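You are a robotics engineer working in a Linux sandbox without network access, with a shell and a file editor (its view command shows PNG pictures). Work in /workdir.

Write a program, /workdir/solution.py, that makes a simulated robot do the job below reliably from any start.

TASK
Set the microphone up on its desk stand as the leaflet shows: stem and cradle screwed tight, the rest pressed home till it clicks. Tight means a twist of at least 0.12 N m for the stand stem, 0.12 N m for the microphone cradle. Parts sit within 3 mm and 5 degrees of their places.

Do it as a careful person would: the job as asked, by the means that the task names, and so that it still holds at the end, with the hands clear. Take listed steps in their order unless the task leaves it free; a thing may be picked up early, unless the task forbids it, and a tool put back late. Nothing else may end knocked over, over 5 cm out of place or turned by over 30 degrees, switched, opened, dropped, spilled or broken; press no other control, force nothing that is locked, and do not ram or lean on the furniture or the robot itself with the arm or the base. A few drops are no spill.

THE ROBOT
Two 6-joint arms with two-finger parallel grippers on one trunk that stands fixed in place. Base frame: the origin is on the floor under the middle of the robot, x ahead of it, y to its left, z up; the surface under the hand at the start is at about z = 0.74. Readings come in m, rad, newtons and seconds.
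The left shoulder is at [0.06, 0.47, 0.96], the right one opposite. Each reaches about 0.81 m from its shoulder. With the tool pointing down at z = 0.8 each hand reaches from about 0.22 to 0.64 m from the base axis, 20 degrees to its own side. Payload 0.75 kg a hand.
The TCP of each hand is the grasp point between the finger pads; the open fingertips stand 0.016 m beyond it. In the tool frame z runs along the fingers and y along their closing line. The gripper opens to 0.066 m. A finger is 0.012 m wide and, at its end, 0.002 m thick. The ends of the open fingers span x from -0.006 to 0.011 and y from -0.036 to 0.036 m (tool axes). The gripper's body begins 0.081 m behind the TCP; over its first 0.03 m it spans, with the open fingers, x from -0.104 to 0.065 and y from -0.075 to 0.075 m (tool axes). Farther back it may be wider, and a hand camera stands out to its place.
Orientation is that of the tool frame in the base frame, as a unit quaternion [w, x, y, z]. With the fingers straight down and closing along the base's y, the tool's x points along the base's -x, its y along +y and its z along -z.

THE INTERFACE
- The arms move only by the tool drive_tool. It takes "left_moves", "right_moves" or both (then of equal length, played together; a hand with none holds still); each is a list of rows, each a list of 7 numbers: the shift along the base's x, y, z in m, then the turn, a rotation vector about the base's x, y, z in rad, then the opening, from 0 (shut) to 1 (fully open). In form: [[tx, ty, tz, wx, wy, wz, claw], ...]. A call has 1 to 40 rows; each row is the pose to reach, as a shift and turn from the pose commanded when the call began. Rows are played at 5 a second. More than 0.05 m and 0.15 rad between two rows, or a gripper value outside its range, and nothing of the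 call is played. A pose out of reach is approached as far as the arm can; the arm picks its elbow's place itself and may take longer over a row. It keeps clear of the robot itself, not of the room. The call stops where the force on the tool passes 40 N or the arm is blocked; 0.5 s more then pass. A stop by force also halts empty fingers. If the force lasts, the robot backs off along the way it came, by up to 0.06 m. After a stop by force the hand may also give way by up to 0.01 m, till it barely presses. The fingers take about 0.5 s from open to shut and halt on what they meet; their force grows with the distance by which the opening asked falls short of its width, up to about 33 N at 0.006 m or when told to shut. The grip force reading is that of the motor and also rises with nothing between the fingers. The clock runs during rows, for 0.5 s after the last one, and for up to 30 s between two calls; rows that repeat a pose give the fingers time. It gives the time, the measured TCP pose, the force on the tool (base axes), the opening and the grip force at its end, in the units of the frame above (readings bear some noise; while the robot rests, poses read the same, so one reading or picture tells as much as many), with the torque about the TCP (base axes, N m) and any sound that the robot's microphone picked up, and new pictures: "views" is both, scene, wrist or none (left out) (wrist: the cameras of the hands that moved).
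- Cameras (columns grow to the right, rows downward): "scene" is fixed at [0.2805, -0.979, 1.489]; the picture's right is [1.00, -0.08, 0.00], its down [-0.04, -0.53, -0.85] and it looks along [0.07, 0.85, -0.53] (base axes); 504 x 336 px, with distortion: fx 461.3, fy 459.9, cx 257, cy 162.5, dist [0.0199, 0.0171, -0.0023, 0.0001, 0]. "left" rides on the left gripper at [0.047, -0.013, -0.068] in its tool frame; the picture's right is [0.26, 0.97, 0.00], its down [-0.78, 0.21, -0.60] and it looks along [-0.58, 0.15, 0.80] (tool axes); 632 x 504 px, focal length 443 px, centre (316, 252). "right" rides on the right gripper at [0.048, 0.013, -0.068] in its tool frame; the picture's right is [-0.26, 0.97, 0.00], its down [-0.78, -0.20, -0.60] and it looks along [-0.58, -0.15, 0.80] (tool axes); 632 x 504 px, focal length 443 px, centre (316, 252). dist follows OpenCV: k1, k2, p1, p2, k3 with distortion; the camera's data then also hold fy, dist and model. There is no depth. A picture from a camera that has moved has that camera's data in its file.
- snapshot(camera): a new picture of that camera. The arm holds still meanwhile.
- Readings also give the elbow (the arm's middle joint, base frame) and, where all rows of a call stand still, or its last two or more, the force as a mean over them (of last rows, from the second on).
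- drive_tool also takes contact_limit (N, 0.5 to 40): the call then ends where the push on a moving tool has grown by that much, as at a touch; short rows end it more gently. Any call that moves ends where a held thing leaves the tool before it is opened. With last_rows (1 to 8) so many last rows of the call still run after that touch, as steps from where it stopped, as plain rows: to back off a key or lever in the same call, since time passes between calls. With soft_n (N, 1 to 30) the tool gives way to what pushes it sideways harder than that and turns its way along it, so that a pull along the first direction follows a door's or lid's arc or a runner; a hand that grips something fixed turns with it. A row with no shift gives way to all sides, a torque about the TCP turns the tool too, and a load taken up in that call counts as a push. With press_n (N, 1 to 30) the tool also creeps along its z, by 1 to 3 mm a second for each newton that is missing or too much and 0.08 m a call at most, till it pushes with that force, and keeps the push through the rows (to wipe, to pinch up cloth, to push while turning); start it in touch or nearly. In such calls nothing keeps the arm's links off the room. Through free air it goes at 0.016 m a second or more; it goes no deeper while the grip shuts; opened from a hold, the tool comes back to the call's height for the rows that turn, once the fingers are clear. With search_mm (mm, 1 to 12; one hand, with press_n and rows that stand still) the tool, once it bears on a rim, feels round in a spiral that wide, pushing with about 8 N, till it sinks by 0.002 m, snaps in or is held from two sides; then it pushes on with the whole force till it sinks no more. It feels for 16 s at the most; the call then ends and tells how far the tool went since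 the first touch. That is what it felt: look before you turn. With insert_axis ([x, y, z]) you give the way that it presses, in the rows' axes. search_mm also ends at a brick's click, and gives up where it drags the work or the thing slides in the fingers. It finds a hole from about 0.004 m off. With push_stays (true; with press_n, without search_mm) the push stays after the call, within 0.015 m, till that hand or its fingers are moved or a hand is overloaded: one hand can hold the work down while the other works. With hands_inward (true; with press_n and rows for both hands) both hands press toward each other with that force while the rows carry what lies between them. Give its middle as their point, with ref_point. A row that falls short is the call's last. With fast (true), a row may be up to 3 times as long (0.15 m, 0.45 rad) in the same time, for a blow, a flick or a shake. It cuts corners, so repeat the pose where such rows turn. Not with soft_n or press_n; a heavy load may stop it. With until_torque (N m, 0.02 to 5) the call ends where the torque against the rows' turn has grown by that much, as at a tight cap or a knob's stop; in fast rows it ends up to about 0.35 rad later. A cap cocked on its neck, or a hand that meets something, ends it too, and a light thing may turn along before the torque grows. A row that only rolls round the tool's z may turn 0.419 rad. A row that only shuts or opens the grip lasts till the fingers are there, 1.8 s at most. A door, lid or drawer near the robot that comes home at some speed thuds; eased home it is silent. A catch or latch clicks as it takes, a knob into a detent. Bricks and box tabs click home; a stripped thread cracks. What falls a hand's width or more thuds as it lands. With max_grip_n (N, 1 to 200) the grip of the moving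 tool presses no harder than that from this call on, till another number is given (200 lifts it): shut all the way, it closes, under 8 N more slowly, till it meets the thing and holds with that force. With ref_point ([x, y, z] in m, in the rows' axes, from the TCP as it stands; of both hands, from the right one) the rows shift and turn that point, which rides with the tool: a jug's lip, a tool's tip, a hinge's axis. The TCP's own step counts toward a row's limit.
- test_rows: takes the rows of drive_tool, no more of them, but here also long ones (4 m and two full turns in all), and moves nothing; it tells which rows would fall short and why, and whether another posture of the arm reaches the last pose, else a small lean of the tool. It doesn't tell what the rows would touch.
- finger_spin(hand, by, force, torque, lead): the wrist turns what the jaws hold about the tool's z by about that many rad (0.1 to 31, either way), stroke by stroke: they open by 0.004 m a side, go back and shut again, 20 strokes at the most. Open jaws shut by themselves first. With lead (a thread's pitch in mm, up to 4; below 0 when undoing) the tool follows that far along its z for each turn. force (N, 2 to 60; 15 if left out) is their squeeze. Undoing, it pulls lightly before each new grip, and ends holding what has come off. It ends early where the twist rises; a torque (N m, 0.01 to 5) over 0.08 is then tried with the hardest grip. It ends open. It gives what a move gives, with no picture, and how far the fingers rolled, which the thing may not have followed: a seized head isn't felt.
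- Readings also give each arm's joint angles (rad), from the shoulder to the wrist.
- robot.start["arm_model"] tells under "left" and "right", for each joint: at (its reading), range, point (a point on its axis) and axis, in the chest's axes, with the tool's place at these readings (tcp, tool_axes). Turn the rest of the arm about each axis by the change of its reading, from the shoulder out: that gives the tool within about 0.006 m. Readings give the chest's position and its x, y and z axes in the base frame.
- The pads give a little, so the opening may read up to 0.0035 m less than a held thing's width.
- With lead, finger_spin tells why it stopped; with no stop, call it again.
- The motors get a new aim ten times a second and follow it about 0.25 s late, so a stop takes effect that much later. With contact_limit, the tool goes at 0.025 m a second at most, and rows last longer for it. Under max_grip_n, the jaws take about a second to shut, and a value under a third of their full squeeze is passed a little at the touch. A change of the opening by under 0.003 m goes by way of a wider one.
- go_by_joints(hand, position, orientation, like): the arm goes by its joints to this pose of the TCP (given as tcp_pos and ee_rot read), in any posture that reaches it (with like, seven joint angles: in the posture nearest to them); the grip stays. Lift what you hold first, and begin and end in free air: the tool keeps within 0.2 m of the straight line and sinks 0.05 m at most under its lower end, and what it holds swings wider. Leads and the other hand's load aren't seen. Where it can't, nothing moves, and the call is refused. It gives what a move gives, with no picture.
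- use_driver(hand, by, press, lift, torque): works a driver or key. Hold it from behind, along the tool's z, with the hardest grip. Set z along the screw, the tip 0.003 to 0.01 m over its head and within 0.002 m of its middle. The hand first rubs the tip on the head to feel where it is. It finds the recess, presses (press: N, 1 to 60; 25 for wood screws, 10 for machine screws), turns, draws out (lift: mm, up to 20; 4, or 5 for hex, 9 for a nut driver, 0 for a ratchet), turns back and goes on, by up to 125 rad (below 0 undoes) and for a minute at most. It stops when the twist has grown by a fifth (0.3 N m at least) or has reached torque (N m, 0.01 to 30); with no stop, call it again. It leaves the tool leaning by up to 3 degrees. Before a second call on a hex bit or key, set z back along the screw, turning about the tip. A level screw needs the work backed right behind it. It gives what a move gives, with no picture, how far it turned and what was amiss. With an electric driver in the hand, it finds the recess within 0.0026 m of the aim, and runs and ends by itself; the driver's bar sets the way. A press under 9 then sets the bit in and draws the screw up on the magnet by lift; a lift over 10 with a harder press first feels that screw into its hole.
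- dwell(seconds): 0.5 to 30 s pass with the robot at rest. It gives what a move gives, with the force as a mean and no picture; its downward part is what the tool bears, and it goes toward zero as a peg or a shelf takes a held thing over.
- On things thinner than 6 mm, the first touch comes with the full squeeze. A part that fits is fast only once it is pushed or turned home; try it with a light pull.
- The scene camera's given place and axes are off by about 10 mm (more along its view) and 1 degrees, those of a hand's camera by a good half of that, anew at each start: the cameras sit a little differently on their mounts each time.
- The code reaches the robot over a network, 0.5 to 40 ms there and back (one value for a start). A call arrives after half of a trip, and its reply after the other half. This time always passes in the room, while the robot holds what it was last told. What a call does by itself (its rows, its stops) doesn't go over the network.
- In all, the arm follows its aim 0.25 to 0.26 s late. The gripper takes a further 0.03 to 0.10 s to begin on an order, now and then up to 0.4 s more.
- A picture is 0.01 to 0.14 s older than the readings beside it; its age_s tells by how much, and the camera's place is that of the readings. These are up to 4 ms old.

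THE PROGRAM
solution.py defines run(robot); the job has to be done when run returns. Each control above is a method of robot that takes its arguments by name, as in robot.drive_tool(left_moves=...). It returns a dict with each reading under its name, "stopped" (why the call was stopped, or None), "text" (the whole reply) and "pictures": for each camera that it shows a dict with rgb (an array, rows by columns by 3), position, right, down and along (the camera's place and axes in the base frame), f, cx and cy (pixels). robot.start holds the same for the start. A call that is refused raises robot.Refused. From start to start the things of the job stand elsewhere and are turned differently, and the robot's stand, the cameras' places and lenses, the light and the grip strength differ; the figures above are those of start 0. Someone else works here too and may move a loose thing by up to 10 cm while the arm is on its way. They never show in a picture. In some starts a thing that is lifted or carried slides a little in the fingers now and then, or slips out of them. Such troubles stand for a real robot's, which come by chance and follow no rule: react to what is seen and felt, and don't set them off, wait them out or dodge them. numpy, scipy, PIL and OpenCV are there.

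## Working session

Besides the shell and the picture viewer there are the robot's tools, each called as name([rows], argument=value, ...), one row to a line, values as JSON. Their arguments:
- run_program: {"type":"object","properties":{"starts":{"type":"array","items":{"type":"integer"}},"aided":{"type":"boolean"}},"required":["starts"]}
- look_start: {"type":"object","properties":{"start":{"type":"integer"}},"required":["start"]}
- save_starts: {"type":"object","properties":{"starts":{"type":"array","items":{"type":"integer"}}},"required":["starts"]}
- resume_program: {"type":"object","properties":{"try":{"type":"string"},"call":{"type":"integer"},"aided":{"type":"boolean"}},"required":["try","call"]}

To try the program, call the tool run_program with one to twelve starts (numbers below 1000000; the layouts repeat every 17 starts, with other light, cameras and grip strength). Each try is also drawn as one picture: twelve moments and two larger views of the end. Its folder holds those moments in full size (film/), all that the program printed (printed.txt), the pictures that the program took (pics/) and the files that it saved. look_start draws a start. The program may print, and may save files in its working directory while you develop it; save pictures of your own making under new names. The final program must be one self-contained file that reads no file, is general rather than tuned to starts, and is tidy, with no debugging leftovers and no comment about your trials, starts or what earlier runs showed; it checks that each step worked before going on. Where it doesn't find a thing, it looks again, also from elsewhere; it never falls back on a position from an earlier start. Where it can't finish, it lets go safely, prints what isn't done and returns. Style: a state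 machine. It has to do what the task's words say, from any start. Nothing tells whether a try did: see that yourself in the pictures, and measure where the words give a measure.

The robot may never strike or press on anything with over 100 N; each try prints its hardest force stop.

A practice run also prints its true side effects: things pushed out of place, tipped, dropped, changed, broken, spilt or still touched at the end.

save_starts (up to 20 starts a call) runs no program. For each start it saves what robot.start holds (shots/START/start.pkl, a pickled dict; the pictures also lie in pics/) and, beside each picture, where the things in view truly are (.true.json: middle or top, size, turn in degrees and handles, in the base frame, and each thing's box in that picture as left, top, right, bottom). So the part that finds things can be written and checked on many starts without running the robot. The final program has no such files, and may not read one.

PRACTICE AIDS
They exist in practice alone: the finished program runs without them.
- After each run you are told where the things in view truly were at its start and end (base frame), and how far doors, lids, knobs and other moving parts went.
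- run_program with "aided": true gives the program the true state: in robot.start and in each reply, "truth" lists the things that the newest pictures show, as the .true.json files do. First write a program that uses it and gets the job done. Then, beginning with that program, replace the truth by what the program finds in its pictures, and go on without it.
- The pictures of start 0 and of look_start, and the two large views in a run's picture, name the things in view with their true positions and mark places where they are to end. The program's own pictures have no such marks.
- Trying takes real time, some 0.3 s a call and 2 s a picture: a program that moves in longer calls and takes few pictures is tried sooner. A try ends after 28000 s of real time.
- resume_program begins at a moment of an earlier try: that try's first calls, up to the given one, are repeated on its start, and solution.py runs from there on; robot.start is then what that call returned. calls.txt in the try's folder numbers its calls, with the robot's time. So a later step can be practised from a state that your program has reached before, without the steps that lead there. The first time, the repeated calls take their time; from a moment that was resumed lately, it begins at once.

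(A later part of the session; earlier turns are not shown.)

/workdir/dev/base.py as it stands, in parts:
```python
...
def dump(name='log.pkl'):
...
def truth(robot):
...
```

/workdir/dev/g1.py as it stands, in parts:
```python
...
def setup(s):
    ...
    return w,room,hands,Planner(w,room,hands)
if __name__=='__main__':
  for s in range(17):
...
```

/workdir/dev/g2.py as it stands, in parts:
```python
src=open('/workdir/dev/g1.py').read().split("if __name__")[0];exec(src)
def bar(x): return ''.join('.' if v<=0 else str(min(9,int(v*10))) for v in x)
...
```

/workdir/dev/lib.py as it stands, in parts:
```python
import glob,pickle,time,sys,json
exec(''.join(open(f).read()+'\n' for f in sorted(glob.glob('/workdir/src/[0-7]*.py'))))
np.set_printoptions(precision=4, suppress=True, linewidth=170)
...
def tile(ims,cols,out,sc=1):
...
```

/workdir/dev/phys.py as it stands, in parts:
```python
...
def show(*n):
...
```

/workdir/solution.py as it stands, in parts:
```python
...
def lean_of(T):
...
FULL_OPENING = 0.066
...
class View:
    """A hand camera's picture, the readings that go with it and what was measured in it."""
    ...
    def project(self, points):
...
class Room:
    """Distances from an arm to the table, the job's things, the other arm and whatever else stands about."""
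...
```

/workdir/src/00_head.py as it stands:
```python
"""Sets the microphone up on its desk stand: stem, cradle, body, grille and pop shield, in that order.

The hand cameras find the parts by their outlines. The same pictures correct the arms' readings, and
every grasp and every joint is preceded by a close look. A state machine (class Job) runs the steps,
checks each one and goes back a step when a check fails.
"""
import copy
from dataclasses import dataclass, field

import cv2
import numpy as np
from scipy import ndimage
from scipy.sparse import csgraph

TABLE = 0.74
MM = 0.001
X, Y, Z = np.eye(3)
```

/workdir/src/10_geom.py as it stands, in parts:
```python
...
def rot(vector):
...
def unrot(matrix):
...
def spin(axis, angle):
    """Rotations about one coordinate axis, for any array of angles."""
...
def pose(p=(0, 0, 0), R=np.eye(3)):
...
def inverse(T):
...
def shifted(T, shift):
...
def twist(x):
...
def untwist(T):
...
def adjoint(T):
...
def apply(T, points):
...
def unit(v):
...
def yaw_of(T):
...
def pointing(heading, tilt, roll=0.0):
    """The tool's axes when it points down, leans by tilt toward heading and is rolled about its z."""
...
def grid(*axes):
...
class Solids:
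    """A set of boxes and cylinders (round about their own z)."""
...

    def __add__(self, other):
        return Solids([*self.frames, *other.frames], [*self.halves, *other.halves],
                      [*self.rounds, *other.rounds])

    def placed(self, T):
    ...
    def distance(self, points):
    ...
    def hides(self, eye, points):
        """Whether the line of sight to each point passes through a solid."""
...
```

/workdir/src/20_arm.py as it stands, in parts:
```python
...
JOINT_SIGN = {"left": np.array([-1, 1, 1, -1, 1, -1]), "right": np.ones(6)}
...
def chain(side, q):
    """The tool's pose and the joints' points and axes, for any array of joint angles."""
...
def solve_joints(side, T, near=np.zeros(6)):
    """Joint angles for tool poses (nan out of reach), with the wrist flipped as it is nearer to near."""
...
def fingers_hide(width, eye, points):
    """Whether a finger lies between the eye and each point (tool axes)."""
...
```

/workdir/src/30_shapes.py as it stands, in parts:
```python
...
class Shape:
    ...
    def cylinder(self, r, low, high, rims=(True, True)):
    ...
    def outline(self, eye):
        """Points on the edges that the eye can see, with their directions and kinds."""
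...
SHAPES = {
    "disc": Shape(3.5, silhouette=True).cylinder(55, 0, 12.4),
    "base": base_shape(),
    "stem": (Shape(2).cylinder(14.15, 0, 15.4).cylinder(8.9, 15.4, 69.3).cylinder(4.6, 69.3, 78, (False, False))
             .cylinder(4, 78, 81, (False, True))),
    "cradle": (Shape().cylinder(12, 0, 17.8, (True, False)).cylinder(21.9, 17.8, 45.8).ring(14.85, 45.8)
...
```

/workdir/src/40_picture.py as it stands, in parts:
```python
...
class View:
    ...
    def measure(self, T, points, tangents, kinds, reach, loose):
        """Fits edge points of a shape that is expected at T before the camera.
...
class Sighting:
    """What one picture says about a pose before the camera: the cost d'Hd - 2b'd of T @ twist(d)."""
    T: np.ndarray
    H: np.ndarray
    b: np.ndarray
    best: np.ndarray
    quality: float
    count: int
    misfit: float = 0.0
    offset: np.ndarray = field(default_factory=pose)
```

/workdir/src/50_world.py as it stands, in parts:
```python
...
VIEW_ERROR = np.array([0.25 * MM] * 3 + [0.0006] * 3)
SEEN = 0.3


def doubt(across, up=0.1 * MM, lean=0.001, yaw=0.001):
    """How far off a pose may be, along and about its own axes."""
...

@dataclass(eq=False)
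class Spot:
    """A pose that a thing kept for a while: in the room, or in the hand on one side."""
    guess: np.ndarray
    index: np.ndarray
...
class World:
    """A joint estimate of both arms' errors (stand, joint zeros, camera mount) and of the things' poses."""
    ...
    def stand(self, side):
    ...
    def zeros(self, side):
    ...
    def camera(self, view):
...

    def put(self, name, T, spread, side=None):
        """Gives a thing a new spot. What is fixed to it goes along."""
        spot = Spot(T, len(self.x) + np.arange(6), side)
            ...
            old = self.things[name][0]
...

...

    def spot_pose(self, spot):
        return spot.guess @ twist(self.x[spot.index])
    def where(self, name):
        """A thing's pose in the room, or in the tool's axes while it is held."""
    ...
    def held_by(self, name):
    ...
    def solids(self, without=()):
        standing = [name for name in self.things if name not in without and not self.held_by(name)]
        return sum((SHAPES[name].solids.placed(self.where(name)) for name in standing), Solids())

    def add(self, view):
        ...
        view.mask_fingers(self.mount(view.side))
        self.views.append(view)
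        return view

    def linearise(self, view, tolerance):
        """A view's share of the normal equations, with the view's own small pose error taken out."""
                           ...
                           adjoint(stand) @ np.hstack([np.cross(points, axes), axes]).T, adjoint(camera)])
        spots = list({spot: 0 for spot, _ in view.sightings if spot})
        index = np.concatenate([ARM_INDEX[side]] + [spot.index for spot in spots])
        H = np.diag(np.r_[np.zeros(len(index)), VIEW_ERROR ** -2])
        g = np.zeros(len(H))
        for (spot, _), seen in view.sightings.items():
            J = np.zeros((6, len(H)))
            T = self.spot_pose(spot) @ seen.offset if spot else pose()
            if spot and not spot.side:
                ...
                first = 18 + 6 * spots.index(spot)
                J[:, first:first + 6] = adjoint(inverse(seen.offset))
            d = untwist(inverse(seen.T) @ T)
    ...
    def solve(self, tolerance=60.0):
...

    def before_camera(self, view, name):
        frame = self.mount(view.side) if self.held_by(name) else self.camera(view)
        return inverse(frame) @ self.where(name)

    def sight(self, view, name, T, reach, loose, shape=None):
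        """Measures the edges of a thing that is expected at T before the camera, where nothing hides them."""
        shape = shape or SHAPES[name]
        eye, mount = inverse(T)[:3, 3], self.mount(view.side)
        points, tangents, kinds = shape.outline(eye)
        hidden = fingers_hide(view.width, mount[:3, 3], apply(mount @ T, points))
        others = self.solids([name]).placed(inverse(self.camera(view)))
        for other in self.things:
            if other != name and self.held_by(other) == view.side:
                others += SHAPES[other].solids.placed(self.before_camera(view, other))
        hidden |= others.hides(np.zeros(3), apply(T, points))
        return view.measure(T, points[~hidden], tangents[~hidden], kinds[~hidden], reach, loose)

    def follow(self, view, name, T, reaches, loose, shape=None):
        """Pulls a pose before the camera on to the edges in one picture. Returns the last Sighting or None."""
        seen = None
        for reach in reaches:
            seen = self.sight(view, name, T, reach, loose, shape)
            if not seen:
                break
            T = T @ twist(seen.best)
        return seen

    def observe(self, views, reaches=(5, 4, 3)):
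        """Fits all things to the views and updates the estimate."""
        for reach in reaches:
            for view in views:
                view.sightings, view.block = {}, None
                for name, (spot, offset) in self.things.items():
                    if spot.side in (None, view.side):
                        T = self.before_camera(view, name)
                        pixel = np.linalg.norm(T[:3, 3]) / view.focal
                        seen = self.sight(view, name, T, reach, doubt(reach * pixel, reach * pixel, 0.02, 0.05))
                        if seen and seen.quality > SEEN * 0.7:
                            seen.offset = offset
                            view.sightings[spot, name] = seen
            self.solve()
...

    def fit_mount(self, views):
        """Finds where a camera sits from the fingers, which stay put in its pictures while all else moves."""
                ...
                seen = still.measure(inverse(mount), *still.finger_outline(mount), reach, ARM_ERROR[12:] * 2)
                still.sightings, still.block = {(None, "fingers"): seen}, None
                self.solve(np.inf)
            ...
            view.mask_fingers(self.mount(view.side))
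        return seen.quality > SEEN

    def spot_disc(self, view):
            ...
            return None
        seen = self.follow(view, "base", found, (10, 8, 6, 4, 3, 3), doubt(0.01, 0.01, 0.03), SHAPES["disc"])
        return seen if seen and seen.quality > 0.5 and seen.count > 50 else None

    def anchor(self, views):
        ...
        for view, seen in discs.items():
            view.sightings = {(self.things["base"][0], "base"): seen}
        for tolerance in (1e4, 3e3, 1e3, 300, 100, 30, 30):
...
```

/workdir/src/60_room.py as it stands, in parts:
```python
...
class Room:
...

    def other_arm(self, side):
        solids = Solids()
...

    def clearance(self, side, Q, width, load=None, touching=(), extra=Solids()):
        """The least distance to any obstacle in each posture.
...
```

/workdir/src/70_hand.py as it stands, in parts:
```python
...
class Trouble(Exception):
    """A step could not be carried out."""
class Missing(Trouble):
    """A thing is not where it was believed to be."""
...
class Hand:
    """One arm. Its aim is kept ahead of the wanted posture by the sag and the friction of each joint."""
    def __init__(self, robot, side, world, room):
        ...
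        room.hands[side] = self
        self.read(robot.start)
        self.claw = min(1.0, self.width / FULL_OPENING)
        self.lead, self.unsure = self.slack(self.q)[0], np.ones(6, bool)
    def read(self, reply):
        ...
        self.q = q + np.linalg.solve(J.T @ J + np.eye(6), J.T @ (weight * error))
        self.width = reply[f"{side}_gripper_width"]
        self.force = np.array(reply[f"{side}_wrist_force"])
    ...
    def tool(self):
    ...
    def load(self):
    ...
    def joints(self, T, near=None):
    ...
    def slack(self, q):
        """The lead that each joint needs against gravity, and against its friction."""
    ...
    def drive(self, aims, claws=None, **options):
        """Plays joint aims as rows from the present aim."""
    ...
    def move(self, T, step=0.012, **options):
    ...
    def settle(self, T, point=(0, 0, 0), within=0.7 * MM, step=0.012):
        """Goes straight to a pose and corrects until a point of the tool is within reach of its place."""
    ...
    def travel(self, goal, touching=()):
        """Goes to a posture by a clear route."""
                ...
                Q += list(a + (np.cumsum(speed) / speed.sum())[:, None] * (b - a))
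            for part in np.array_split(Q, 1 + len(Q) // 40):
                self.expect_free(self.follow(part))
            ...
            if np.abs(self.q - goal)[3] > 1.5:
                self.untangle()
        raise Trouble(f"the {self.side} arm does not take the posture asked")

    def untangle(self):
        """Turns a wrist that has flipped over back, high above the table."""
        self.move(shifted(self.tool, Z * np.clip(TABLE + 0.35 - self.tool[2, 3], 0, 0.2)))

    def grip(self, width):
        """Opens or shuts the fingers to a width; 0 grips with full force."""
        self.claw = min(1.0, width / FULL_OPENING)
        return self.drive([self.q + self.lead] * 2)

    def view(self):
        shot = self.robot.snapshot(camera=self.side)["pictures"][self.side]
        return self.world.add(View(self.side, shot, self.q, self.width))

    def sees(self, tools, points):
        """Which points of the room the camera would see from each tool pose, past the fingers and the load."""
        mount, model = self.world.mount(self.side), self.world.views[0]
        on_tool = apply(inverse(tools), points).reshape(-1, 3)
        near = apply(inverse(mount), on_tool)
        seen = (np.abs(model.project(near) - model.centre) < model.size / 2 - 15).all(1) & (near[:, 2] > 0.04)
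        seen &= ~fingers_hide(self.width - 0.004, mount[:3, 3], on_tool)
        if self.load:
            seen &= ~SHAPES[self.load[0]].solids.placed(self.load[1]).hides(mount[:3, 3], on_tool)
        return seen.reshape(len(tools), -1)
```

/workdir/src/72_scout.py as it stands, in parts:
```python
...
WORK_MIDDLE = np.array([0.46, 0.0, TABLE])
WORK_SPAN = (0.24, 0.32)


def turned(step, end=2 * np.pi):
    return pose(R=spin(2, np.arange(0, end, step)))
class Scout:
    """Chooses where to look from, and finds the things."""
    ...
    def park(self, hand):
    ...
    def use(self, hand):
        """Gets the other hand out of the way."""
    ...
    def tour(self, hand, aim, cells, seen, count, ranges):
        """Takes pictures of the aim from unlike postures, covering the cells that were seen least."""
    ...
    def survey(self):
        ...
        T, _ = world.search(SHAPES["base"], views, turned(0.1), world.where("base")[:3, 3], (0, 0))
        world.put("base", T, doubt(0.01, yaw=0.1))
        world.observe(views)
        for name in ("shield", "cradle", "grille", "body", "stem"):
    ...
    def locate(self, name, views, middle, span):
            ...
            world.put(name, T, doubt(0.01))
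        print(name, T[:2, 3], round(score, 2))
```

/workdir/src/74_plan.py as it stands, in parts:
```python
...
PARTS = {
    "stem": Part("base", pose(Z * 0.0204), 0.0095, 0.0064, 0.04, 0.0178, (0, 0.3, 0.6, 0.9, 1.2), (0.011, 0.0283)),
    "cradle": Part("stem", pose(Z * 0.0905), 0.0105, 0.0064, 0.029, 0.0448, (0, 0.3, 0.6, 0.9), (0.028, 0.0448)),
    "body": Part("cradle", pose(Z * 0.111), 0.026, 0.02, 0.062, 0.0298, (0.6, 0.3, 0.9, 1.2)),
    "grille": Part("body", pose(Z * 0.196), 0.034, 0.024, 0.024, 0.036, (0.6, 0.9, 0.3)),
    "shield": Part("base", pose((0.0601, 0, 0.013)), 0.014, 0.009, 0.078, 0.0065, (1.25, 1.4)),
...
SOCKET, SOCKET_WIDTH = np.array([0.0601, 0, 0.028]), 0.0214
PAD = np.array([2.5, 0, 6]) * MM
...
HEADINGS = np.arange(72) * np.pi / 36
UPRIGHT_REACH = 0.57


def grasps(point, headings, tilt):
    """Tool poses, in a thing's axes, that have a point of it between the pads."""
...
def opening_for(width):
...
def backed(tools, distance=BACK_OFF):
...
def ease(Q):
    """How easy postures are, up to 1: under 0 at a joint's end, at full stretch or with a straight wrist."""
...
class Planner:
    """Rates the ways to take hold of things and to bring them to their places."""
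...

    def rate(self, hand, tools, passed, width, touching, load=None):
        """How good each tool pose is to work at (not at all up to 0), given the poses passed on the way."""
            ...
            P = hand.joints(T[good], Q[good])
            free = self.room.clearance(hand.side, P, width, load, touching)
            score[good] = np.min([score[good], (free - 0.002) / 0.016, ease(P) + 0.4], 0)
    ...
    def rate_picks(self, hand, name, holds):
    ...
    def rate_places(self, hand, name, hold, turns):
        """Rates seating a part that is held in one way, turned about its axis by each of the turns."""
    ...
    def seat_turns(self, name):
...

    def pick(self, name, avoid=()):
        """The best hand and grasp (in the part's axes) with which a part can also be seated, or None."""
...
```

```bash
cd /workdir && export OMP_NUM_THREADS=1 OPENBLAS_NUM_THREADS=1 && python - <<'E'
def edit(p,*pairs):
    p='/workdir/src/'+p;s=open(p).read()
    for a,b in pairs:
        assert s.count(a)==1,(p,a,s.count(a))
        s=s.replace(a,b)
    open(p,'w').write(s)
def between(p,a,b):
    s=open('/workdir/src/'+p).read();i=s.index(a);return s[i:s.index(b,i)]
edit('40_picture.py',("    offset: np.ndarray = field(default_factory=pose)\n",""))
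edit('00_head.py',("from dataclasses import dataclass, field","from dataclasses import dataclass"))
W='50_world.py'
edit(W,
(between(W,'    def put(self','    def spot_pose'),'''    def new_spot(self, T, spread, side):
        self.x, self.spread = np.r_[self.x, np.zeros(6)], np.r_[self.spread, spread]
        return Spot(T, len(self.x) - 6 + np.arange(6), side)

    def put(self, name, T, spread, side=None, offset=pose()):
        """Gives a thing a spot of its own."""
        self.things[name] = self.new_spot(T, spread, side), offset

    def fix(self, name, to, offset):
        self.things[name] = self.things[to][0], offset

    def group(self, name):
        """A thing and all that is fixed together with it, each with its pose in their spot's axes."""
        return {other: offset for other, (spot, offset) in self.things.items() if spot is self.things[name][0]}

    def renew(self, name, T, spread):
        """Gives a thing's whole group a new spot."""
        spot = self.new_spot(T, spread, self.held_by(name))
        self.things.update({other: (spot, offset) for other, offset in self.group(name).items()})
        return spot

'''),
("        spots = list({spot: 0 for spot, _ in view.sightings if spot})\n","        spots = [spot for spot in view.sightings if spot]\n"),
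("        for (spot, _), seen in view.sightings.items():","        for spot, seen in view.sightings.items():"),
("self.spot_pose(spot) @ seen.offset if spot else pose()","self.spot_pose(spot) if spot else pose()"),
("= adjoint(inverse(seen.offset))","= np.eye(6)"),
(between(W,'    def before_camera','    def fit_mount'),'''    def before_camera(self, view, name):
        """The pose of a thing's spot in a camera's axes."""
        spot = self.things[name][0]
        return inverse(self.mount(view.side) if spot.side else self.camera(view)) @ self.spot_pose(spot)

    def edges(self, view, name, T):
        """The edges that a thing's group shows when its spot is at T before the camera, in the spot's axes."""
        mount, group = self.mount(view.side), self.group(name)
        solids = {other: SHAPES[other].solids.placed((T if other in group else self.before_camera(view, other)) @ offset)
                  for other, (spot, offset) in self.things.items() if spot.side in (None, view.side)}
        edges = []
        for member, offset in group.items():
            points, tangents, kinds = SHAPES[member].outline(inverse(T @ offset)[:3, 3])
            near = apply(T @ offset, points)
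            others = Solids.join(solid for other, solid in solids.items() if other != member)
            seen = ~(others.hides(np.zeros(3), near) | fingers_hide(view.width, mount[:3, 3], apply(mount, near)))
            edges.append((apply(offset, points[seen]), tangents[seen] @ offset[:3, :3].T, kinds[seen]))
        return [np.concatenate(x) for x in zip(*edges)]

    def follow(self, view, name, T, reaches, loose):
        """Pulls a spot before the camera on to the edges in one picture. Returns the last Sighting or None."""
        seen = None
        for reach in reaches:
            seen = view.measure(T, *self.edges(view, name, T), reach, loose)
            if not seen:
                break
            T = T @ twist(seen.best)
        return seen

    def observe(self, views, reaches=(5, 4, 3)):
        """Fits all things that stand in the room to the views and updates the estimate."""
        standing = {spot: name for name, (spot, _) in self.things.items() if not spot.side}
        for reach in reaches:
            for view in views:
                view.sightings, view.block = {}, None
                for spot, name in standing.items():
                    T = self.before_camera(view, name)
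                    far = reach * np.linalg.norm(T[:3, 3]) / view.focal
                    seen = self.follow(view, name, T, [reach], doubt(far, far, 0.02, 0.05))
                    if seen and seen.quality > SEEN * 0.7:
                        view.sightings[spot] = seen
            self.solve()

    def quality(self, view, name):
        """How well a thing's edges show in a view about where it is believed to be (None if out of sight)."""
        seen = self.follow(view, name, self.before_camera(view, name), (5, 3), doubt(0.5 * MM, 0.3 * MM, 0.003, 0.01))
        return seen.quality if seen and seen.count >= 30 else None

    def refit(self, view, name, spread, shifts):
        """Fits a thing anew to a close view. If it does not show where expected, the shifts are tried.

        Returns whether it was found.
        """
        spot, expected, best = self.things[name][0], self.before_camera(view, name), None
        for group in ([np.zeros(6)], shifts):
            for shift in group:
                seen = self.follow(view, name, expected @ twist(shift), (12, 8, 5, 3), spread)
                if seen and (not best or seen.quality > best.quality + 0.01):
                    best = seen
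            if best and best.quality > CLEARLY_SEEN:
                break
        if not best or best.quality < SEEN:
            return False
        change = untwist(inverse(expected) @ best.T) + best.best
        found = self.spot_pose(spot) @ twist(change)
        guess = found if (np.abs(change) > 2 * spread).any() else self.spot_pose(spot)
        spot = self.renew(name, level(guess) if spread is ON_TABLE else guess, spread)
        self.x[spot.index] = untwist(inverse(spot.guess) @ found)
        view.sightings[spot], view.block = best, None
        self.solve()
        return True

'''),
('{(None, "fingers"): seen}','{None: seen}'),
('''        seen = self.follow(view, "base", found, (10, 8, 6, 4, 3, 3), doubt(0.01, 0.01, 0.03), SHAPES["disc"])
        return seen if seen and seen.quality > 0.5 and seen.count > 50 else None
''','''        mount = self.mount(view.side)
        for reach in (10, 8, 6, 4, 3, 3):
            edges = SHAPES["disc"].outline(inverse(found)[:3, 3])
            shown = ~fingers_hide(view.width, mount[:3, 3], apply(mount @ found, edges[0]))
            seen = view.measure(found, *(x[shown] for x in edges), reach, doubt(0.01, 0.01, 0.03))
            if not seen:
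                return None
            found = found @ twist(seen.best)
        return seen if seen.quality > 0.5 and seen.count > 50 else None
'''),
('{(self.things["base"][0], "base"): seen}','{self.things["base"][0]: seen}'),
('''        return sum((SHAPES[name].solids.placed(self.where(name)) for name in standing), Solids())
''','''        return Solids.join(SHAPES[name].solids.placed(self.where(name)) for name in standing)
'''),
('''SEEN = 0.3
''','''SEEN, CLEARLY_SEEN = 0.22, 0.38
'''),
('seen.quality > SEEN * 0.7','seen.quality > SEEN'),
('return seen.quality > SEEN\n','return seen.quality > 0.3\n'),
('''

@dataclass(eq=False)
class Spot:''','''

def level(T):
    return pose([*T[:2, 3], TABLE], spin(2, yaw_of(T)))


ON_TABLE = doubt(2 * MM, 0.5 * MM, 0.004, 0.03)
ALOFT = doubt(1.5 * MM, 2 * MM, 0.025, 0.04)


@dataclass(eq=False)
class Spot:'''),
('''        self.views.append(view)
''','''        self.views.append(view)
        for old in self.views[-25:-24]:
            old.maps = {}
'''),
)
edit('10_geom.py',('''    def __add__(self, other):
        return Solids([*self.frames, *other.frames], [*self.halves, *other.halves],
                      [*self.rounds, *other.rounds])
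''','''    @staticmethod
    def join(sets):
        return Solids(*map(np.concatenate, zip(*((s.frames, s.halves, s.rounds) for s in sets))))

    def __add__(self, other):
        return Solids.join([self, other])
'''))
R='60_room.py'
edit(R,(between(R,'    def other_arm','    def clearance'),'''    def arm_solids(self, side, q, width):
        """An arm from its elbow on, as boxes and a cylinder."""
        T, points, _ = chain(side, q + self.world.zeros(side))
        along = unit(points[4] - points[2])
        forearm = pose((points[2] + points[4]) / 2, rot(unit(np.cross(Z, along)) * np.arccos(along[2])))
        blocks = np.array([[2, -2, 13, 14, 17], [0, -50, 22, 28, 31], [-20, -105, 96, 78, 30],
                           [50, -80, 25, 25, 25], [0, -175, 38, 38, 60]]) * MM
        blocks[:2, 3] += width / 2
        solids = Solids([*(T @ pose(blocks[:, :1] * X + blocks[:, 1:2] * Z)), forearm],
                        [*blocks[:, 2:], (0.04, 0.04, 0.18)], [False] * 5 + [True])
        return solids.placed(self.world.stand(side))

    def other_arm(self, side):
        """The other arm as it stands, with what it holds."""
        hand = next(hand for hand in self.hands.values() if hand.side != side)
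        solids = self.arm_solids(hand.side, hand.q, hand.width)
        return solids + SHAPES[hand.load[0]].solids.placed(hand.tool @ hand.load[1]) if hand.load else solids

'''))
H='70_hand.py'
edit(H,("np.array_split(Q, 1 + len(Q) // 40)","np.array_split(Q, 1 + len(Q) // 26)"),
("                self.untangle()\n","                self.untangle()\n"),
(between(H,'    def untangle','    def grip'),'''    def untangle(self):
        """Turns a wrist that has flipped over back, high above the table."""
        self.move(shifted(self.tool, Z * np.clip(TABLE + 0.4 - self.tool[2, 3], 0, 0.2)))
        T = chain(self.side, self.q)[0]
        like = np.insert(solve_joints(self.side, T) * JOINT_SIGN[self.side], 2, 0)
        turn = unrot(T[:3, :3])
        angle = np.linalg.norm(turn)
        self.read(self.robot.go_by_joints(hand=self.side, position=T[:3, 3].tolist(), like=like.tolist(),
                                          orientation=[np.cos(angle / 2), *(np.sin(angle / 2) * unit(turn))]))
        self.lead, self.unsure[:] = self.slack(self.q)[0], True

    def roll(self, angle, step, hold=0, **options):
        """Turns the last joint alone; any push stays as it is."""
        angles = np.linspace(0, angle, 2 + int(abs(angle) / step))[1:]
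        aims = list(self.q + self.lead + np.outer(angles, np.eye(6)[5]))
        return self.drive(aims + aims[-1:] * hold, **options)

    def push(self, force):
        return self.follow([self.q], force, hold=2)

    def back_off(self, distance):
        self.move(self.tool @ pose(-distance * Z))

'''))
S='72_scout.py'
edit(S,('''        world.put("base", T, doubt(0.01, yaw=0.1))
        world.observe(views)''','''        world.renew("base", T, doubt(0.01, yaw=0.1))
        world.observe(views)'''),
('''        print(name, T[:2, 3], round(score, 2))
''','''        return score

    def glance(self, hand, *names):
        """Takes a close picture and fits the named things to it."""
        world, view = self.world, hand.view()
        for name in names:
            on_table = not world.held_by(name) and abs(world.things[name][0].guess[2, 3] - TABLE) < 1e-6
            if not world.refit(view, name, *((ON_TABLE, SIDESTEPS) if on_table else (ALOFT, SLIDES))):
                raise Missing(name)
        return view
'''),
('''WORK_SPAN = (0.24, 0.32)
''','''WORK_SPAN = (0.24, 0.32)
SIDESTEPS = grid([-0.004, 0, 0.004], [-0.004, 0, 0.004], [0], [0], [0], [0])
SLIDES = grid([-0.003, 0, 0.003], [-0.003, 0, 0.003], np.arange(-0.012, 0.005, 0.004), [0], [0], [0])
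'''))
P='74_plan.py'
s=open('/workdir/src/'+P).read();s=s[:s.index('    def pick(self')]
s+='''    def picks(self, hand, name, height):
        """All grasps of a part at one height, in its axes, and how good they are for taking it up."""
        holds = np.vstack([grasps(Z * height, HEADINGS, tilt) for tilt in PARTS[name].tilts])
        return holds, self.rate_picks(hand, name, holds)

    def seatable(self, hand, name):
        """How good each of the usual grasps of a part is for seating it."""
        part, scores = PARTS[name], []
        for tilt in part.tilts:
            score = self.rate_places(hand, name, grasps(Z * part.grip, 0.0, tilt), HEADINGS)
            scores += list(np.maximum(score, np.roll(score, 36))) if name == "shield" else [score.max()] * 72
        return np.array(scores)

    def pick(self, name):
        """The best hand and grasp to take a part up with; if possible one with which it can also be seated."""
        part, options = PARTS[name], []
        rank = np.repeat(np.arange(len(part.tilts)), len(HEADINGS))
        for hand in self.hands.values():
            holds, picks = self.picks(hand, name, part.grip)
            places = self.seatable(hand, name)
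            worst = np.minimum(picks, places)
            score = worst + 0.2 * (picks + places) - 0.12 * rank
            options += [(score[i], hand, holds[i]) for i in np.flatnonzero(worst > 0)]
            if name == "shield":
                holds, picks = self.picks(hand, name, UPPER_GRIP)
                options += [(0.7 * picks[i], hand, holds[i]) for i in np.flatnonzero(picks > 0)]
        if not options:
            raise Trouble(f"no hand can take up the {name}")
        return max(options, key=lambda option: option[0])[1:]

    def place(self, hand, name):
        """The best turn about its axis with which to seat a held part, or None."""
        hold, turns = inverse(self.world.where(name)), self.seat_turns(name)
        if hold[2, 3] > PARTS[name].grip + 0.035 and name == "shield":
            return None
        score = self.rate_places(hand, name, hold, turns)
        return pose(R=spin(2, turns[score.argmax()])) if score.max() > 0 else None

    def hand_over(self, giver, taker, name):
        """A posture in which the giver holds a part out, and the grasp with which the other hand takes it."""
        world, held = self.world, self.world.where(name)
        holds = np.vstack([grasps(Z * PARTS[name].grip, HEADINGS, tilt) for tilt in PARTS[name].tilts])
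        places = self.seatable(taker, name)
        holds, places = holds[places > 0], places[places > 0]
        cells = grid([0.34, 0.4, 0.46], np.arange(-0.15, 0.16, 0.05), [0.86, 0.94, 1.02], HEADINGS[::3])
        poses = pose(cells[:, :3], spin(2, cells[:, 3]))
        tools = poses @ inverse(held)
        giving = np.minimum(self.rate(giver, tools, [backed(tools)], 0.04, (), (name, held)), 1)
        reaching = ease(taker.joints(poses[:, None] @ holds, np.zeros(6)))
        apart = -((poses[:, None] @ holds)[..., :3, 2] * tools[:, None, :3, 2]).sum(-1)
        promise = np.minimum(giving[:, None], np.minimum(reaching, places)) + 0.5 * np.minimum(apart, 0.7)
        options = []
        for i in np.argsort(-promise.max(1))[:25]:
            q = giver.joints(tools[i], np.zeros(6))
            if giving[i] > 0:
                extra = self.room.arm_solids(giver.side, q, 0.04) + SHAPES[name].solids.placed(poses[i])
                clear = self.rate(taker, backed(poses[i] @ holds), [], 0.04, (), extra=extra)
                taking = self.rate(taker, poses[i] @ holds, [], 0.04, (), extra=self.room.arm_solids(giver.side, q, 0.04))
                score = np.min([clear, taking, places], 0) + 0.1 * places
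                options.append((min(score.max(), giving[i] + 0.1), q, holds[score.argmax()]))
        best = max(options, key=lambda option: option[0], default=[0])
        if best[0] <= 0:
            raise Trouble(f"the {name} cannot be handed over")
        return best[1:]

    def upright_posture(self, hand, name, T):
        height = PARTS[name].turning_grip[0] + PAD[2]
        return hand.joints(pose(T[..., :3, 3] + Z * height, pointing(0, 0)), np.zeros(6)) * [1, 1, 1, 1, 1, 0]

    def stroke(self, name):
        """The hand that can turn a part on the stand furthest with its tool upright, and the range of its roll."""
        for margin, least in ((0.015, 18), (0.008, 12), (0.003, 6)):
            for hand in self.hands.values():
                Q = np.tile(self.upright_posture(hand, name, self.world.where(name)), (55, 1))
                Q[:, 5] = np.linspace(-2.7, 2.7, 55)
                if ease(Q[27]) > 0:
                    free = self.room.clearance(hand.side, Q, PARTS[name].turning_grip[1] + GAP, None, (name, "base", "stem"))
                    labels, _ = ndimage.label(free > margin)
                    rolls = Q[labels == np.bincount(labels, labels > 0).argmax(), 5]
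                    if labels.any() and len(rolls) >= least:
                        spare = max(0, rolls[-1] - rolls[0] - LONGEST_STROKE) / 2
                        return hand, rolls[0] + spare, rolls[-1] - spare
        return None

    def upright_ease(self, T):
        """How easily the better hand gets upright over the cradle's seat, for poses of the base."""
        return np.max([ease(self.upright_posture(hand, "cradle", shifted(T @ PARTS["cradle"].seat, 0.007 * Z)))
                       for hand in self.hands.values()], 0)

    def base_shift(self):
        """The least shift of the base over free table that brings it within easy reach of an upright hand."""
        T, others = self.world.where("base"), self.world.solids(self.world.group("base"))
        shifts = grid(np.arange(-0.15, 0.1501, 0.005), np.arange(-0.15, 0.1501, 0.005), [0])
        length = np.linalg.norm(shifts, axis=1)
        free = np.min([others.distance(apply(T, np.array([[x, 0, 0.01]])) + part * shifts) - radius
                       for x, radius in ((0, 0.055), (0.06, 0.016)) for part in (0.25, 0.5, 0.75, 1)], 0)
        easy = self.upright_ease(shifted(T, shifts))
        score = np.minimum(easy, 0.6) + 15 * np.minimum(free, 0.02) - 4 * length - 40 * np.maximum(length - 0.04, 0)
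        score[(easy < 0.15) | (free < 0.004)] = -np.inf
        if not np.isfinite(score.max()):
            raise Trouble("the base cannot be brought within reach")
        return shifts[score.argmax()]

    def drag(self, shift):
        """The best hand and grasp on the base's socket for shifting the base."""
        holds = np.vstack([grasps(SOCKET, HEADINGS[::18], tilt) for tilt in (0.1, 0.35, 0.6, 0.85)])
        tools = self.world.where("base") @ holds
        passed = backed(tools), shifted(tools, shift), shifted(backed(tools), shift)
        scores = {hand: self.rate(hand, tools, passed, SOCKET_WIDTH + GAP, ("base",)) for hand in self.hands.values()}
        hand = max(scores, key=lambda hand: scores[hand].max())
        if scores[hand].max() <= 0:
            raise Trouble("no hand can take hold of the base")
        return hand, holds[scores[hand].argmax()]
'''
s=s.replace("def rate(self, hand, tools, passed, width, touching, load=None):","def rate(self, hand, tools, passed, width, touching, load=None, extra=Solids()):").replace("free = self.room.clearance(hand.side, P, width, load, touching)","free = self.room.clearance(hand.side, P, width, load, touching, extra)")
s=s.replace("UPRIGHT_REACH = 0.57\n","UPPER_GRIP, GAP, LONGEST_STROKE = 0.128, 0.018, 2.9\n")
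open('/workdir/src/'+P,'w').write(s)
E
cat > dev/g3.py <<'E'
src=open('/workdir/dev/g1.py').read().split("if __name__")[0];exec(src)
for s in range(17):
    w,room,hands,pl=setup(s);t=time.time();out=['ease %.2f'%pl.upright_ease(w.where('base'))]
    if pl.upright_ease(w.where('base'))<.2:
        d=pl.base_shift();h,g=pl.drag(d);out.append('drag %s %s t%.2f'%(d[:2],h.side,np.arccos(-g[2,2])));w.renew('base',shifted(w.where('base'),d),ON_TABLE)
    for n,part in PARTS.items():
        h,g=pl.pick(n);out.append('%s %s%.1f'%(n,h.side[0],np.arccos(-g[2,2])))
        w.put(n,inverse(g),ALOFT,h.side)
        if pl.place(h,n) is None:
            o=[x for x in hands.values() if x is not h][0]
            q,g=pl.hand_over(h,o,n);T=w.tool(h.side,q)@w.where(n);out.append('over %s heads %s'%(T[:3,3],[round(np.degrees(np.arctan2(*z[1::-1,2]))) for z in (w.tool(h.side,q),T@g)]))
        w.fix(n,'base',part.seat)
        if part.turning_grip:
            r=pl.stroke(n);out.append(str(r and (r[0].side[0],round(float(r[2]-r[1]),1))))
    print(s,' | '.join(out),'%.1fs'%(time.time()-t))
E
python dev/g3.py
```

```text
0 ease 0.42 | stem l0.3 | ('l', 2.9) | cradle r0.3 | ('l', 2.9) | body l0.6 | grille l0.9 | shield l1.4 | over [ 0.34 -0.    0.94] heads [-120, 45] 1.6s
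1 ease 0.42 | stem l0.3 | ('l', 2.9) | cradle l0.3 | ('l', 2.9) | body l0.6 | grille l0.6 | shield l1.4 | over [ 0.34 -0.    0.86] heads [-60, 65] 1.7s
2 ease 0.45 | stem l0.3 | ('l', 2.9) | cradle l0.3 | ('l', 2.9) | body l0.6 | grille l0.6 | shield l1.4 | over [ 0.34 -0.15  0.86] heads [-105, 20] 1.4s
3 ease 0.13 | drag [-0.01  -0.005] right t0.10 | stem r0.3 | ('r', 2.9) | cradle r0.3 | ('r', 2.4) | body r0.6 | grille l0.9 | shield l1.4 | over [0.34 0.   0.94] heads [-45, 80] 1.6s
4 ease 1.00 | stem r0.0 | ('r', 2.9) | cradle r0.0 | ('r', 2.9) | body r0.6 | grille r0.6 | shield l1.2 | over [0.4  0.15 1.02] heads [-95, 85] 1.6s
5 ease 1.00 | stem r0.6 | ('r', 2.9) | cradle r0.6 | ('r', 2.6) | body r0.6 | grille r0.6 | shield r1.2 0.9s
6 ease 0.02 | drag [-0.01 -0.01] right t0.10 | stem l0.3 | ('r', 2.9) | cradle r0.6 | ('r', 2.9) | body r0.9 | grille r0.6 | shield l1.4 | over [ 0.34 -0.15  0.94] heads [-105, 20] 1.5s
7 ease 0.02 | drag [-0.01 -0.01] right t0.10 | stem r0.3 | ('r', 2.9) | cradle l0.6 | ('r', 2.9) | body r0.6 | grille l0.6 | shield l1.4 | over [ 0.34 -0.1   0.86] heads [-75, 95] 1.7s
8 ease 0.42 | stem r0.6 | ('l', 2.9) | cradle l0.3 | ('l', 2.9) | body l0.6 | grille r0.9 | shield l1.4 | over [0.34 0.   1.02] heads [-40, 135] 1.6s
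9 ease 1.00 | stem r0.3 | ('r', 2.9) | cradle r0.0 | ('r', 1.4) | body r0.6 | grille r0.6 | shield l1.4 | over [0.4  0.15 1.02] heads [-110, 85] 1.5s
10 ease 1.00 | stem l0.9 | ('r', 2.9) | cradle r0.3 | ('r', 2.9) | body r0.6 | grille l0.6 | shield r1.2 0.9s
11 ease 1.00 | stem r0.0 | ('r', 2.9) | cradle r0.9 | ('r', 2.9) | body r0.6 | grille l0.9 | shield r1.2 0.9s
12 ease 0.42 | stem l0.3 | ('l', 2.9) | cradle r0.6 | ('l', 2.9) | body l0.3 | grille r0.6 | shield l1.4 | over [ 0.4  -0.15  0.94] heads [-85, 40] 1.6s
13 ease 0.42 | stem r0.6 | ('l', 2.9) | cradle r0.3 | ('l', 2.9) | body r0.6 | grille l0.9 | shield l1.4 | over [ 0.34 -0.15  0.86] heads [-45, 130] 1.6s
14 ease 0.45 | stem l0.3 | ('l', 2.9) | cradle l0.3 | ('l', 2.9) | body r0.9 | grille l0.9 | shield l1.4 | over [0.4  0.05 0.86] heads [-85, 40] 1.4s
15 ease -1.00 | drag [-0.03 -0.03] right t0.35 | stem l0.6 | ('r', 2.9) | cradle r0.6 | ('r', 2.9) | body r0.6 | grille r0.6 | shield l1.4 | over [0.34 0.   1.02] heads [-105, 80] 1.5s
16 ease 0.02 | drag [-0.01 -0.01] right t0.10 | stem l0.6 | ('r', 2.7) | cradle r0.3 | ('r', 2.7) | body r0.6 | grille l0.9 | shield l1.4 | over [ 0.34 -0.15  0.94] heads [-85, 75] 1.7s
```

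```bash
cd /workdir && export OMP_NUM_THREADS=1 OPENBLAS_NUM_THREADS=1 && cat > src/80_job.py <<'E'
# ---------------------------------------------------------------- the job

LOOSE, ENTERED, FAST, CHECKED = "not put on", "put on but not fast", "fast but not checked", "done"
TIGHT, TIGHT_ENOUGH = 0.26, 0.19
MOST_TROUBLES = 25


class Job:
    """The state machine. Each state is a method that returns the next state; the last returns None."""

    def __init__(self, robot):
        self.robot, self.world = robot, World()
        self.room = Room(self.world)
        self.hands = {side: Hand(robot, side, self.world, self.room) for side in ("right", "left")}
        for side, hand in self.hands.items():
            self.world.add(View(side, robot.start["pictures"][side], hand.q, hand.width))
        self.scout = Scout(self.world, self.room, self.hands)
        self.planner = Planner(self.world, self.room, self.hands)
        self.stage = dict.fromkeys(PARTS, LOOSE)
        self.name = self.hand = self.turn = None
        self.lost, self.troubles = set(), 0

    def run(self):
        state = self.survey
        while state:
            try:
                state = state()
            except (Trouble, self.robot.Refused) as trouble:
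                state = self.recover(trouble)

    # ---- helpers

    @property
    def part(self):
        return PARTS[self.name]

    def seat(self):
        return self.world.where("base") @ self.part.seat

    def off_seat(self):
        """The part's pose in the axes of its seat."""
        T, side = self.world.where(self.name), self.world.held_by(self.name)
        return inverse(self.seat()) @ (self.hands[side].tool @ T if side else T)

    def aim(self, height):
        """The tool pose that has the held part at a height over its seat."""
        return self.seat() @ pose(height * Z) @ self.turn @ inverse(self.world.where(self.name))

    def reach_for(self, hand, name, hold, opening, distance=BACK_OFF):
        """Brings the open fingers round a thing, looking at it from close by first."""
        hand.grip(opening)
        hand.travel(hand.joints(backed(self.world.where(name) @ hold, distance), np.zeros(6)))
        self.scout.glance(hand, name)
        hand.settle(backed(self.world.where(name) @ hold, distance), PAD, within=3 * MM)
        hand.settle(self.world.where(name) @ hold, PAD, within=1.5 * MM)

    def close_on(self, hand, name, hold, width):
        """Looks once more, centres the fingers and grips."""
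        self.scout.glance(hand, name)
        hand.settle(self.world.where(name) @ hold, PAD)
        hand.grip(0)
        if not width - 0.0045 < hand.width < width + 0.002:
            raise Trouble(f"the fingers did not close on the {name}")

    def take_over(self, hand):
        """Notes that the part now goes with the hand."""
        self.hand = hand
        self.world.put(self.name, inverse(hand.tool) @ self.world.where(self.name), ALOFT, hand.side)

    def let_go(self):
        hand = self.hand
        hand.push(0.5)
        self.world.put(self.name, hand.tool @ self.world.where(self.name), ALOFT)
        hand.grip(opening_for(self.part.width))
        hand.back_off(BACK_OFF)

    # ---- states

    def survey(self):
        self.scout.survey()
        return self.choose

    def choose(self):
        """Picks the next step from what is done and what is in hand."""
        self.name = next((name for name, stage in self.stage.items() if stage != CHECKED), None)
        if self.lost:
            return self.find
        if not self.name:
            return self.finish
        if self.world.held_by(self.name):
            return self.enter
        stage = self.stage[self.name]
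        if stage == FAST:
            return self.check
        if self.part.turning_grip and self.planner.upright_ease(self.world.where("base")) < 0.2 * (stage == LOOSE):
            return self.draw_base_near
        return self.screw if stage == ENTERED and self.part.turning_grip else self.pick

    def find(self):
        for name in list(self.lost):
            self.scout.find(name)
            self.lost.remove(name)
        return self.choose

    def draw_base_near(self):
        """Slides the base a little, so that an upright hand reaches over it."""
        shift = self.planner.base_shift()
        hand, hold = self.planner.drag(shift)
        self.reach_for(self.scout.use(hand), "base", hold, SOCKET_WIDTH + GAP)
        self.close_on(hand, "base", hold, SOCKET_WIDTH)
        start = hand.tool
        hand.settle(shifted(start, shift), step=0.004, within=1.5 * MM)
        self.world.carry("base", hand.tool @ inverse(start))
        hand.grip(SOCKET_WIDTH + GAP)
        hand.back_off(BACK_OFF)
        self.scout.glance(hand, "base")
        return self.choose

    def pick(self):
        hand, hold = self.planner.pick(self.name)
        self.reach_for(self.scout.use(hand), self.name, hold, opening_for(self.part.width))
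        self.close_on(hand, self.name, hold, self.part.width)
        self.take_over(hand)
        if self.stage[self.name] == ENTERED:
            self.turn = pose(R=spin(2, yaw_of(self.off_seat())))
            return self.press
        hand.move(shifted(hand.tool, LIFT * Z), step=0.006)
        self.scout.glance(hand, self.name)
        return self.enter

    def hand_over(self):
        giver = self.hand
        taker = next(hand for hand in self.hands.values() if hand is not giver)
        posture, hold = self.planner.hand_over(giver, taker, self.name)
        giver.travel(posture)
        self.scout.glance(giver, self.name)
        held = self.world.things[self.name]
        self.world.put(self.name, giver.tool @ self.world.where(self.name), ALOFT)
        try:
            self.reach_for(taker, self.name, hold, opening_for(self.part.width))
            self.close_on(taker, self.name, hold, self.part.width)
        except Trouble as trouble:
            self.world.things[self.name] = held
            raise Trouble(f"the {self.name} was not handed over: {trouble}")
        giver.grip(opening_for(self.part.width))
        self.take_over(taker)
        giver.back_off(BACK_OFF)
        self.scout.glance(taker, self.name)
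        return self.enter

    def enter(self):
        """Lines the held part up over its partner and lowers it past the rim."""
        hand, part, glance = self.hand, self.part, self.scout.glance
        self.turn = self.planner.place(hand, self.name)
        if self.turn is None:
            return self.hand_over
        self.scout.use(hand).travel(hand.joints(self.aim(part.entry + HOVER), np.zeros(6)))
        hand.heard.clear()
        glance(hand, self.name, "base")
        for attempt in range(4):
            for _ in range(4):
                hand.settle(self.aim(part.entry + 3 * MM), self.world.where(self.name)[:3, 3], 0.4 * MM, 0.004)
                glance(hand, self.name, "base")
                if np.linalg.norm(self.off_seat()[:2, 3]) < 0.7 * MM:
                    break
            hand.move(self.aim(part.inside - MM), step=0.002)
            hand.follow([hand.joints(self.aim(self.off_seat()[2, 3]))], 4, hold=2)
            if attempt:
                hand.feel_in()
            glance(hand, self.name, "base")
            if self.off_seat()[2, 3] < (part.entry + part.inside) / 2 - 0.3 * MM:
                self.stage[self.name] = ENTERED
                return self.start_thread if part.turning_grip else self.press
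            hand.move(shifted(hand.tool, 0.005 * Z))
        raise Trouble(f"the {self.name} does not go on")

    def start_thread(self):
        """Gives the part its first bit of a turn, so that it stays on when let go."""
        hand, height = self.hand, self.off_seat()[2, 3]
        Q = [hand.q]
        for _ in range(8):
            self.turn = self.turn @ pose(R=spin(2, -0.07))
            Q.append(hand.joints(self.aim(height), Q[-1]))
        Q = np.array(Q)
        clear = self.room.clearance(hand.side, Q, opening_for(self.part.width), None, ()) > 0.004
        hand.follow(Q[:max(1, np.argmin(np.r_[clear & (ease(Q) > 0), False]))], 4)
        self.let_go()
        return self.choose

    def screw(self):
        """Turns the part down stroke by stroke with an upright hand, till it is tight."""
        stroke = self.planner.stroke(self.name)
        if not stroke:
            return self.draw_base_near
        hand, first, last = stroke
        height, width = self.part.turning_grip
        opening = min(width + GAP, FULL_OPENING)

        def hold():
            T = self.world.where(self.name)
            q = self.planner.upright_posture(hand, self.name, T) + [0, 0, 0, 0, 0, first]
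            return inverse(T) @ self.world.tool(hand.side, q) @ pose(-1.5 * MM * X)

        self.reach_for(self.scout.use(hand), self.name, hold(), opening, 0.08)
        for _ in range(int(45 / (last - first))):
            self.scout.glance(hand, self.name, "base")
            hand.settle(self.world.where(self.name) @ hold(), PAD)
            hand.grip(0)
            if abs(hand.width - width) > 0.0045:
                raise Trouble(f"the fingers did not close on the {self.name}")
            hand.push(6)
            tight = hand.roll(last - first, 0.1, until_torque=0.1)["stopped"] and self.tighten(hand)
            hand.push(0.5)
            hand.grip(opening)
            if tight:
                self.stage[self.name] = FAST
                hand.back_off(0.08)
                return self.check
            hand.roll(first - hand.q[5], 0.3)
        raise Trouble(f"the {self.name} does not come tight")

    def tighten(self, hand):
        """Twists in small steps while pressing the base to the table. Returns whether the part is tight."""
        hand.push(12)
        twists = []
        for _ in range(12):
            hand.roll(0.035, 0.1, hold=3)
            twists.append(hand.twist)
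            level_off = len(twists) > 3 and twists[-1] < twists[-4] + 0.015
            if min(twists[-2:]) > TIGHT or level_off:
                break
        return np.mean(twists[-2:]) > TIGHT_ENOUGH

    def press(self):
        """Pushes the part down, harder each time that it stays, till it clicks."""
        hand, force = self.hand, 4
        for _ in range(20):
            height, clicked = self.off_seat()[2, 3], "snap" in hand.heard
            hand.follow([hand.joints(self.aim(height))], force, hold=2)
            if clicked or force > 20:
                break
            force += 2 * (self.off_seat()[2, 3] > height - MM)
        self.stage[self.name] = FAST
        self.let_go()
        return self.check

    def check(self):
        """Looks whether the part sits in its place."""
        self.scout.inspect(self.name)
        T = self.off_seat()
        if np.linalg.norm(T[:3, 3]) > 2.5 * MM or lean_of(T) > 0.07:
            self.stage[self.name] = ENTERED
            raise Trouble(f"the {self.name} is not in its place")
        self.world.fix(self.name, "base", self.part.seat)
        self.stage[self.name] = CHECKED
        return self.choose

    def recover(self, trouble):
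        print("trouble:", trouble)
        return None

    def finish(self):
        for hand in self.hands.values():
            self.scout.park(hand)
        print("The microphone is set up.")


def run(robot):
    Job(robot).run()
E
python - <<'E'
def edit(p,*pairs):
    p='/workdir/src/'+p;s=open(p).read()
    for a,b in pairs:
        assert s.count(a)==1,(p,a,s.count(a))
        s=s.replace(a,b)
    open(p,'w').write(s)
edit('50_world.py',('''    def spot_pose(self''','''    def carry(self, name, motion):
        """Notes that a thing on the table was moved."""
        self.renew(name, level(motion @ self.spot_pose(self.things[name][0])), ON_TABLE)

    def spot_pose(self'''))
edit('70_hand.py',('''        self.read(robot.start)
''','''        self.heard = set()
        self.read(robot.start)
'''),('''        self.width = reply[''','''        self.heard |= {sound for sound in ("snap", "thud", "crack") if sound in str(reply.get("heard"))}
        self.width = reply['''),
('''    def back_off(''','''    def feel_in(self):
        """Presses down and feels round for the hole."""
        self.drive([self.q + self.lead] * 3, press_n=8, search_mm=5, insert_axis=[0, 0, -1])

    def back_off('''))
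edit('72_scout.py',('''    def glance(self''','''    def inspect(self, name):
        """Looks at a part on the stand from two sides."""
        T = self.world.where(name)
        hand = min(self.hands.values(), key=lambda hand: np.linalg.norm(hand.tool[:3, 3] - T[:3, 3]))
        hand.grip(FULL_OPENING)
        points = np.vstack([T[:3, 3] + grid([0], [0], [0, 0.05]), apply(self.world.where("base"), grid([-0.04, 0.06], [-0.04, 0.04], [0.01]))])
        for view in self.tour(hand, points[:3].mean(0), points, np.zeros(len(points)), 2, (0.24, 0.34)):
            self.fit(view, "base", name)

    def glance(self'''),
('''        world, view = self.world, hand.view()
        for name in names:''','''        self.fit(hand.view(), *names)

    def fit(self, view, *names):
        world = self.world
        for name in names:'''),
('''                raise Missing(name)
        return view
''','''                raise Missing(name)
'''))
E
cat > dev/harness.py <<'E'


import pickle, time, os, traceback
np.set_printoptions(precision=4, suppress=True, linewidth=170)
LOGF=open('log.txt','w')
NAMES={'stand stem':'stem','microphone body':'body','mesh grille':'grille','microphone cradle':'cradle','stand base':'base','shield holder':'holder','pop shield':'shield'}
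def say(*a): print(*a,file=LOGF,flush=True)
class Spy:
    def __init__(s,robot): s.r=robot;s.start=robot.start;s.Refused=robot.Refused;s.n=0;s.log=[];s.truth={};s.clock=0
    def __getattr__(s,name):
        f=getattr(s.r,name)
        def call(**k):
            r=f(**k);s.n+=1;s.clock=r.get('clock',s.clock)
            for t in r.get('truth') or []: s.truth[NAMES.get(t['name'],t['name'])]=t
            s.log.append((name,k,{a:b for a,b in r.items() if a!='pictures'}))
            if r.get('stopped') or r.get('heard'): say('  !',s.n,r.get('stopped'),r.get('heard'))
            return r
        return call
def overlay(w,v,names):
    im=(255*(v.rgb[...,::-1]/255.)**.7).astype(np.uint8).copy()
    for n in names:
        T=w.before_camera(v,n)
        for u in v.project(apply(T,w.edges(v,n,T)[0])):
            if (abs(u)<2000).all(): cv2.circle(im,tuple((u+.5).astype(int).tolist()),1,(0,255,0),-1)
    return np.ascontiguousarray(im[::-1,::-1])
def instrument(job,spy):
    w=job.world;os.makedirs('ov',exist_ok=True)
    def state(n):
        f=getattr(job,n)
        def g(*a):
            say('==',spy.n,'t%.0f'%spy.clock,n,job.name,job.hand and job.hand.side,*a);return f(*a)
        setattr(job,n,g)
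    for n in 'survey find draw_base_near pick hand_over enter start_thread screw press check recover finish put_down give_up'.split():
        if hasattr(job,n): state(n)
    fit=job.scout.fit
    def fit2(view,*names):
        old={n:w.where(n) for n in names};k=w.views.index(view)
        try: fit(view,*names)
        finally:
            out=[]
            for n in names:
                seen=view.sightings.get(w.things[n][0]);d=untwist(inverse(old[n])@w.where(n))
                out.append('%s %s'%(n,seen and 'q%.2f/%d d%s%s'%(seen.quality,seen.count,(d[:3]*1e3).round(1),np.degrees(d[3:]).round(1)+0)))
                t=spy.truth.get(n)
            if job.name in names and 'base' in names:
                T=job.off_seat();out.append('off%s l%.1f'%((T[:3,3]*1e3).round(1),np.degrees(lean_of(T))))
                t=spy.truth.get(job.name)
                if t: out.append('T%s %s'%(t['centre'],t.get('tilt')))
            say('  v%d c%d'%(k,spy.n),view.side[0],*out)
            cv2.imwrite('ov/%03d.jpg'%k,overlay(w,view,names))
    job.scout.fit=fit2
    for h in job.hands.values():
        def wrap_(h,n,show):
            f=getattr(h,n)
            def g(*a,**k):
                r=f(*a,**k);s=show(h,a,k)
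                if s: say('    ',n,s)
                return r
            setattr(h,n,g)
        wrap_(h,'grip',lambda h,a,k:a[0]==0 and 'w%.4f'%h.width)
        wrap_(h,'roll',lambda h,a,k:a[0]>0 and '%.2f q6 %.2f tw %.3f Fz %.1f'%(a[0],h.q[5],h.twist,h.force[2]))
        wrap_(h,'follow',lambda h,a,k:len(a)>1 and job.name and a[1] not in(.5,6,12) and 'F%g Fz %.1f off%s'%(a[1],h.force[2],(job.off_seat()[:3,3]*1e3).round(1)))
def run(robot):
    spy=Spy(robot);t=time.process_time();job=Job(spy);instrument(job,spy);w=job.world
    try: MAIN(job,spy)
    except Exception: print(traceback.format_exc()[-900:])
    print(spy.n,'calls, cpu %.0f'%(time.process_time()-t),[s for s in job.stage.values()])
    V=[dict(side=v.side,q=v.q,width=v.width,on_tool=v.on_tool,rgb=np.asarray(v.rgb).astype(np.uint8),focal=v.focal) for v in w.views]
    pickle.dump(dict(views=V,log=spy.log,x=w.x[:36],things={n:w.where(n) for n in w.things},clutter=job.room.clutter,mounts=w.mounts),open('state.pkl','wb'))
def MAIN(job,spy): job.run()
E
cat > mk.sh <<'E'
#!/bin/sh
cd /workdir; for f in src/*.py; do cat $f; printf '\n\n'; done | head -c -2 > final.py
cat final.py dev/harness.py "$@" > solution.py; python -m py_compile solution.py
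E
chmod +x mk.sh; ./mk.sh; df -h . | tail -1; du -sh runs
```

```text
/dev/vda        252G  2.8G   79G   4% /
1.1G	runs
```

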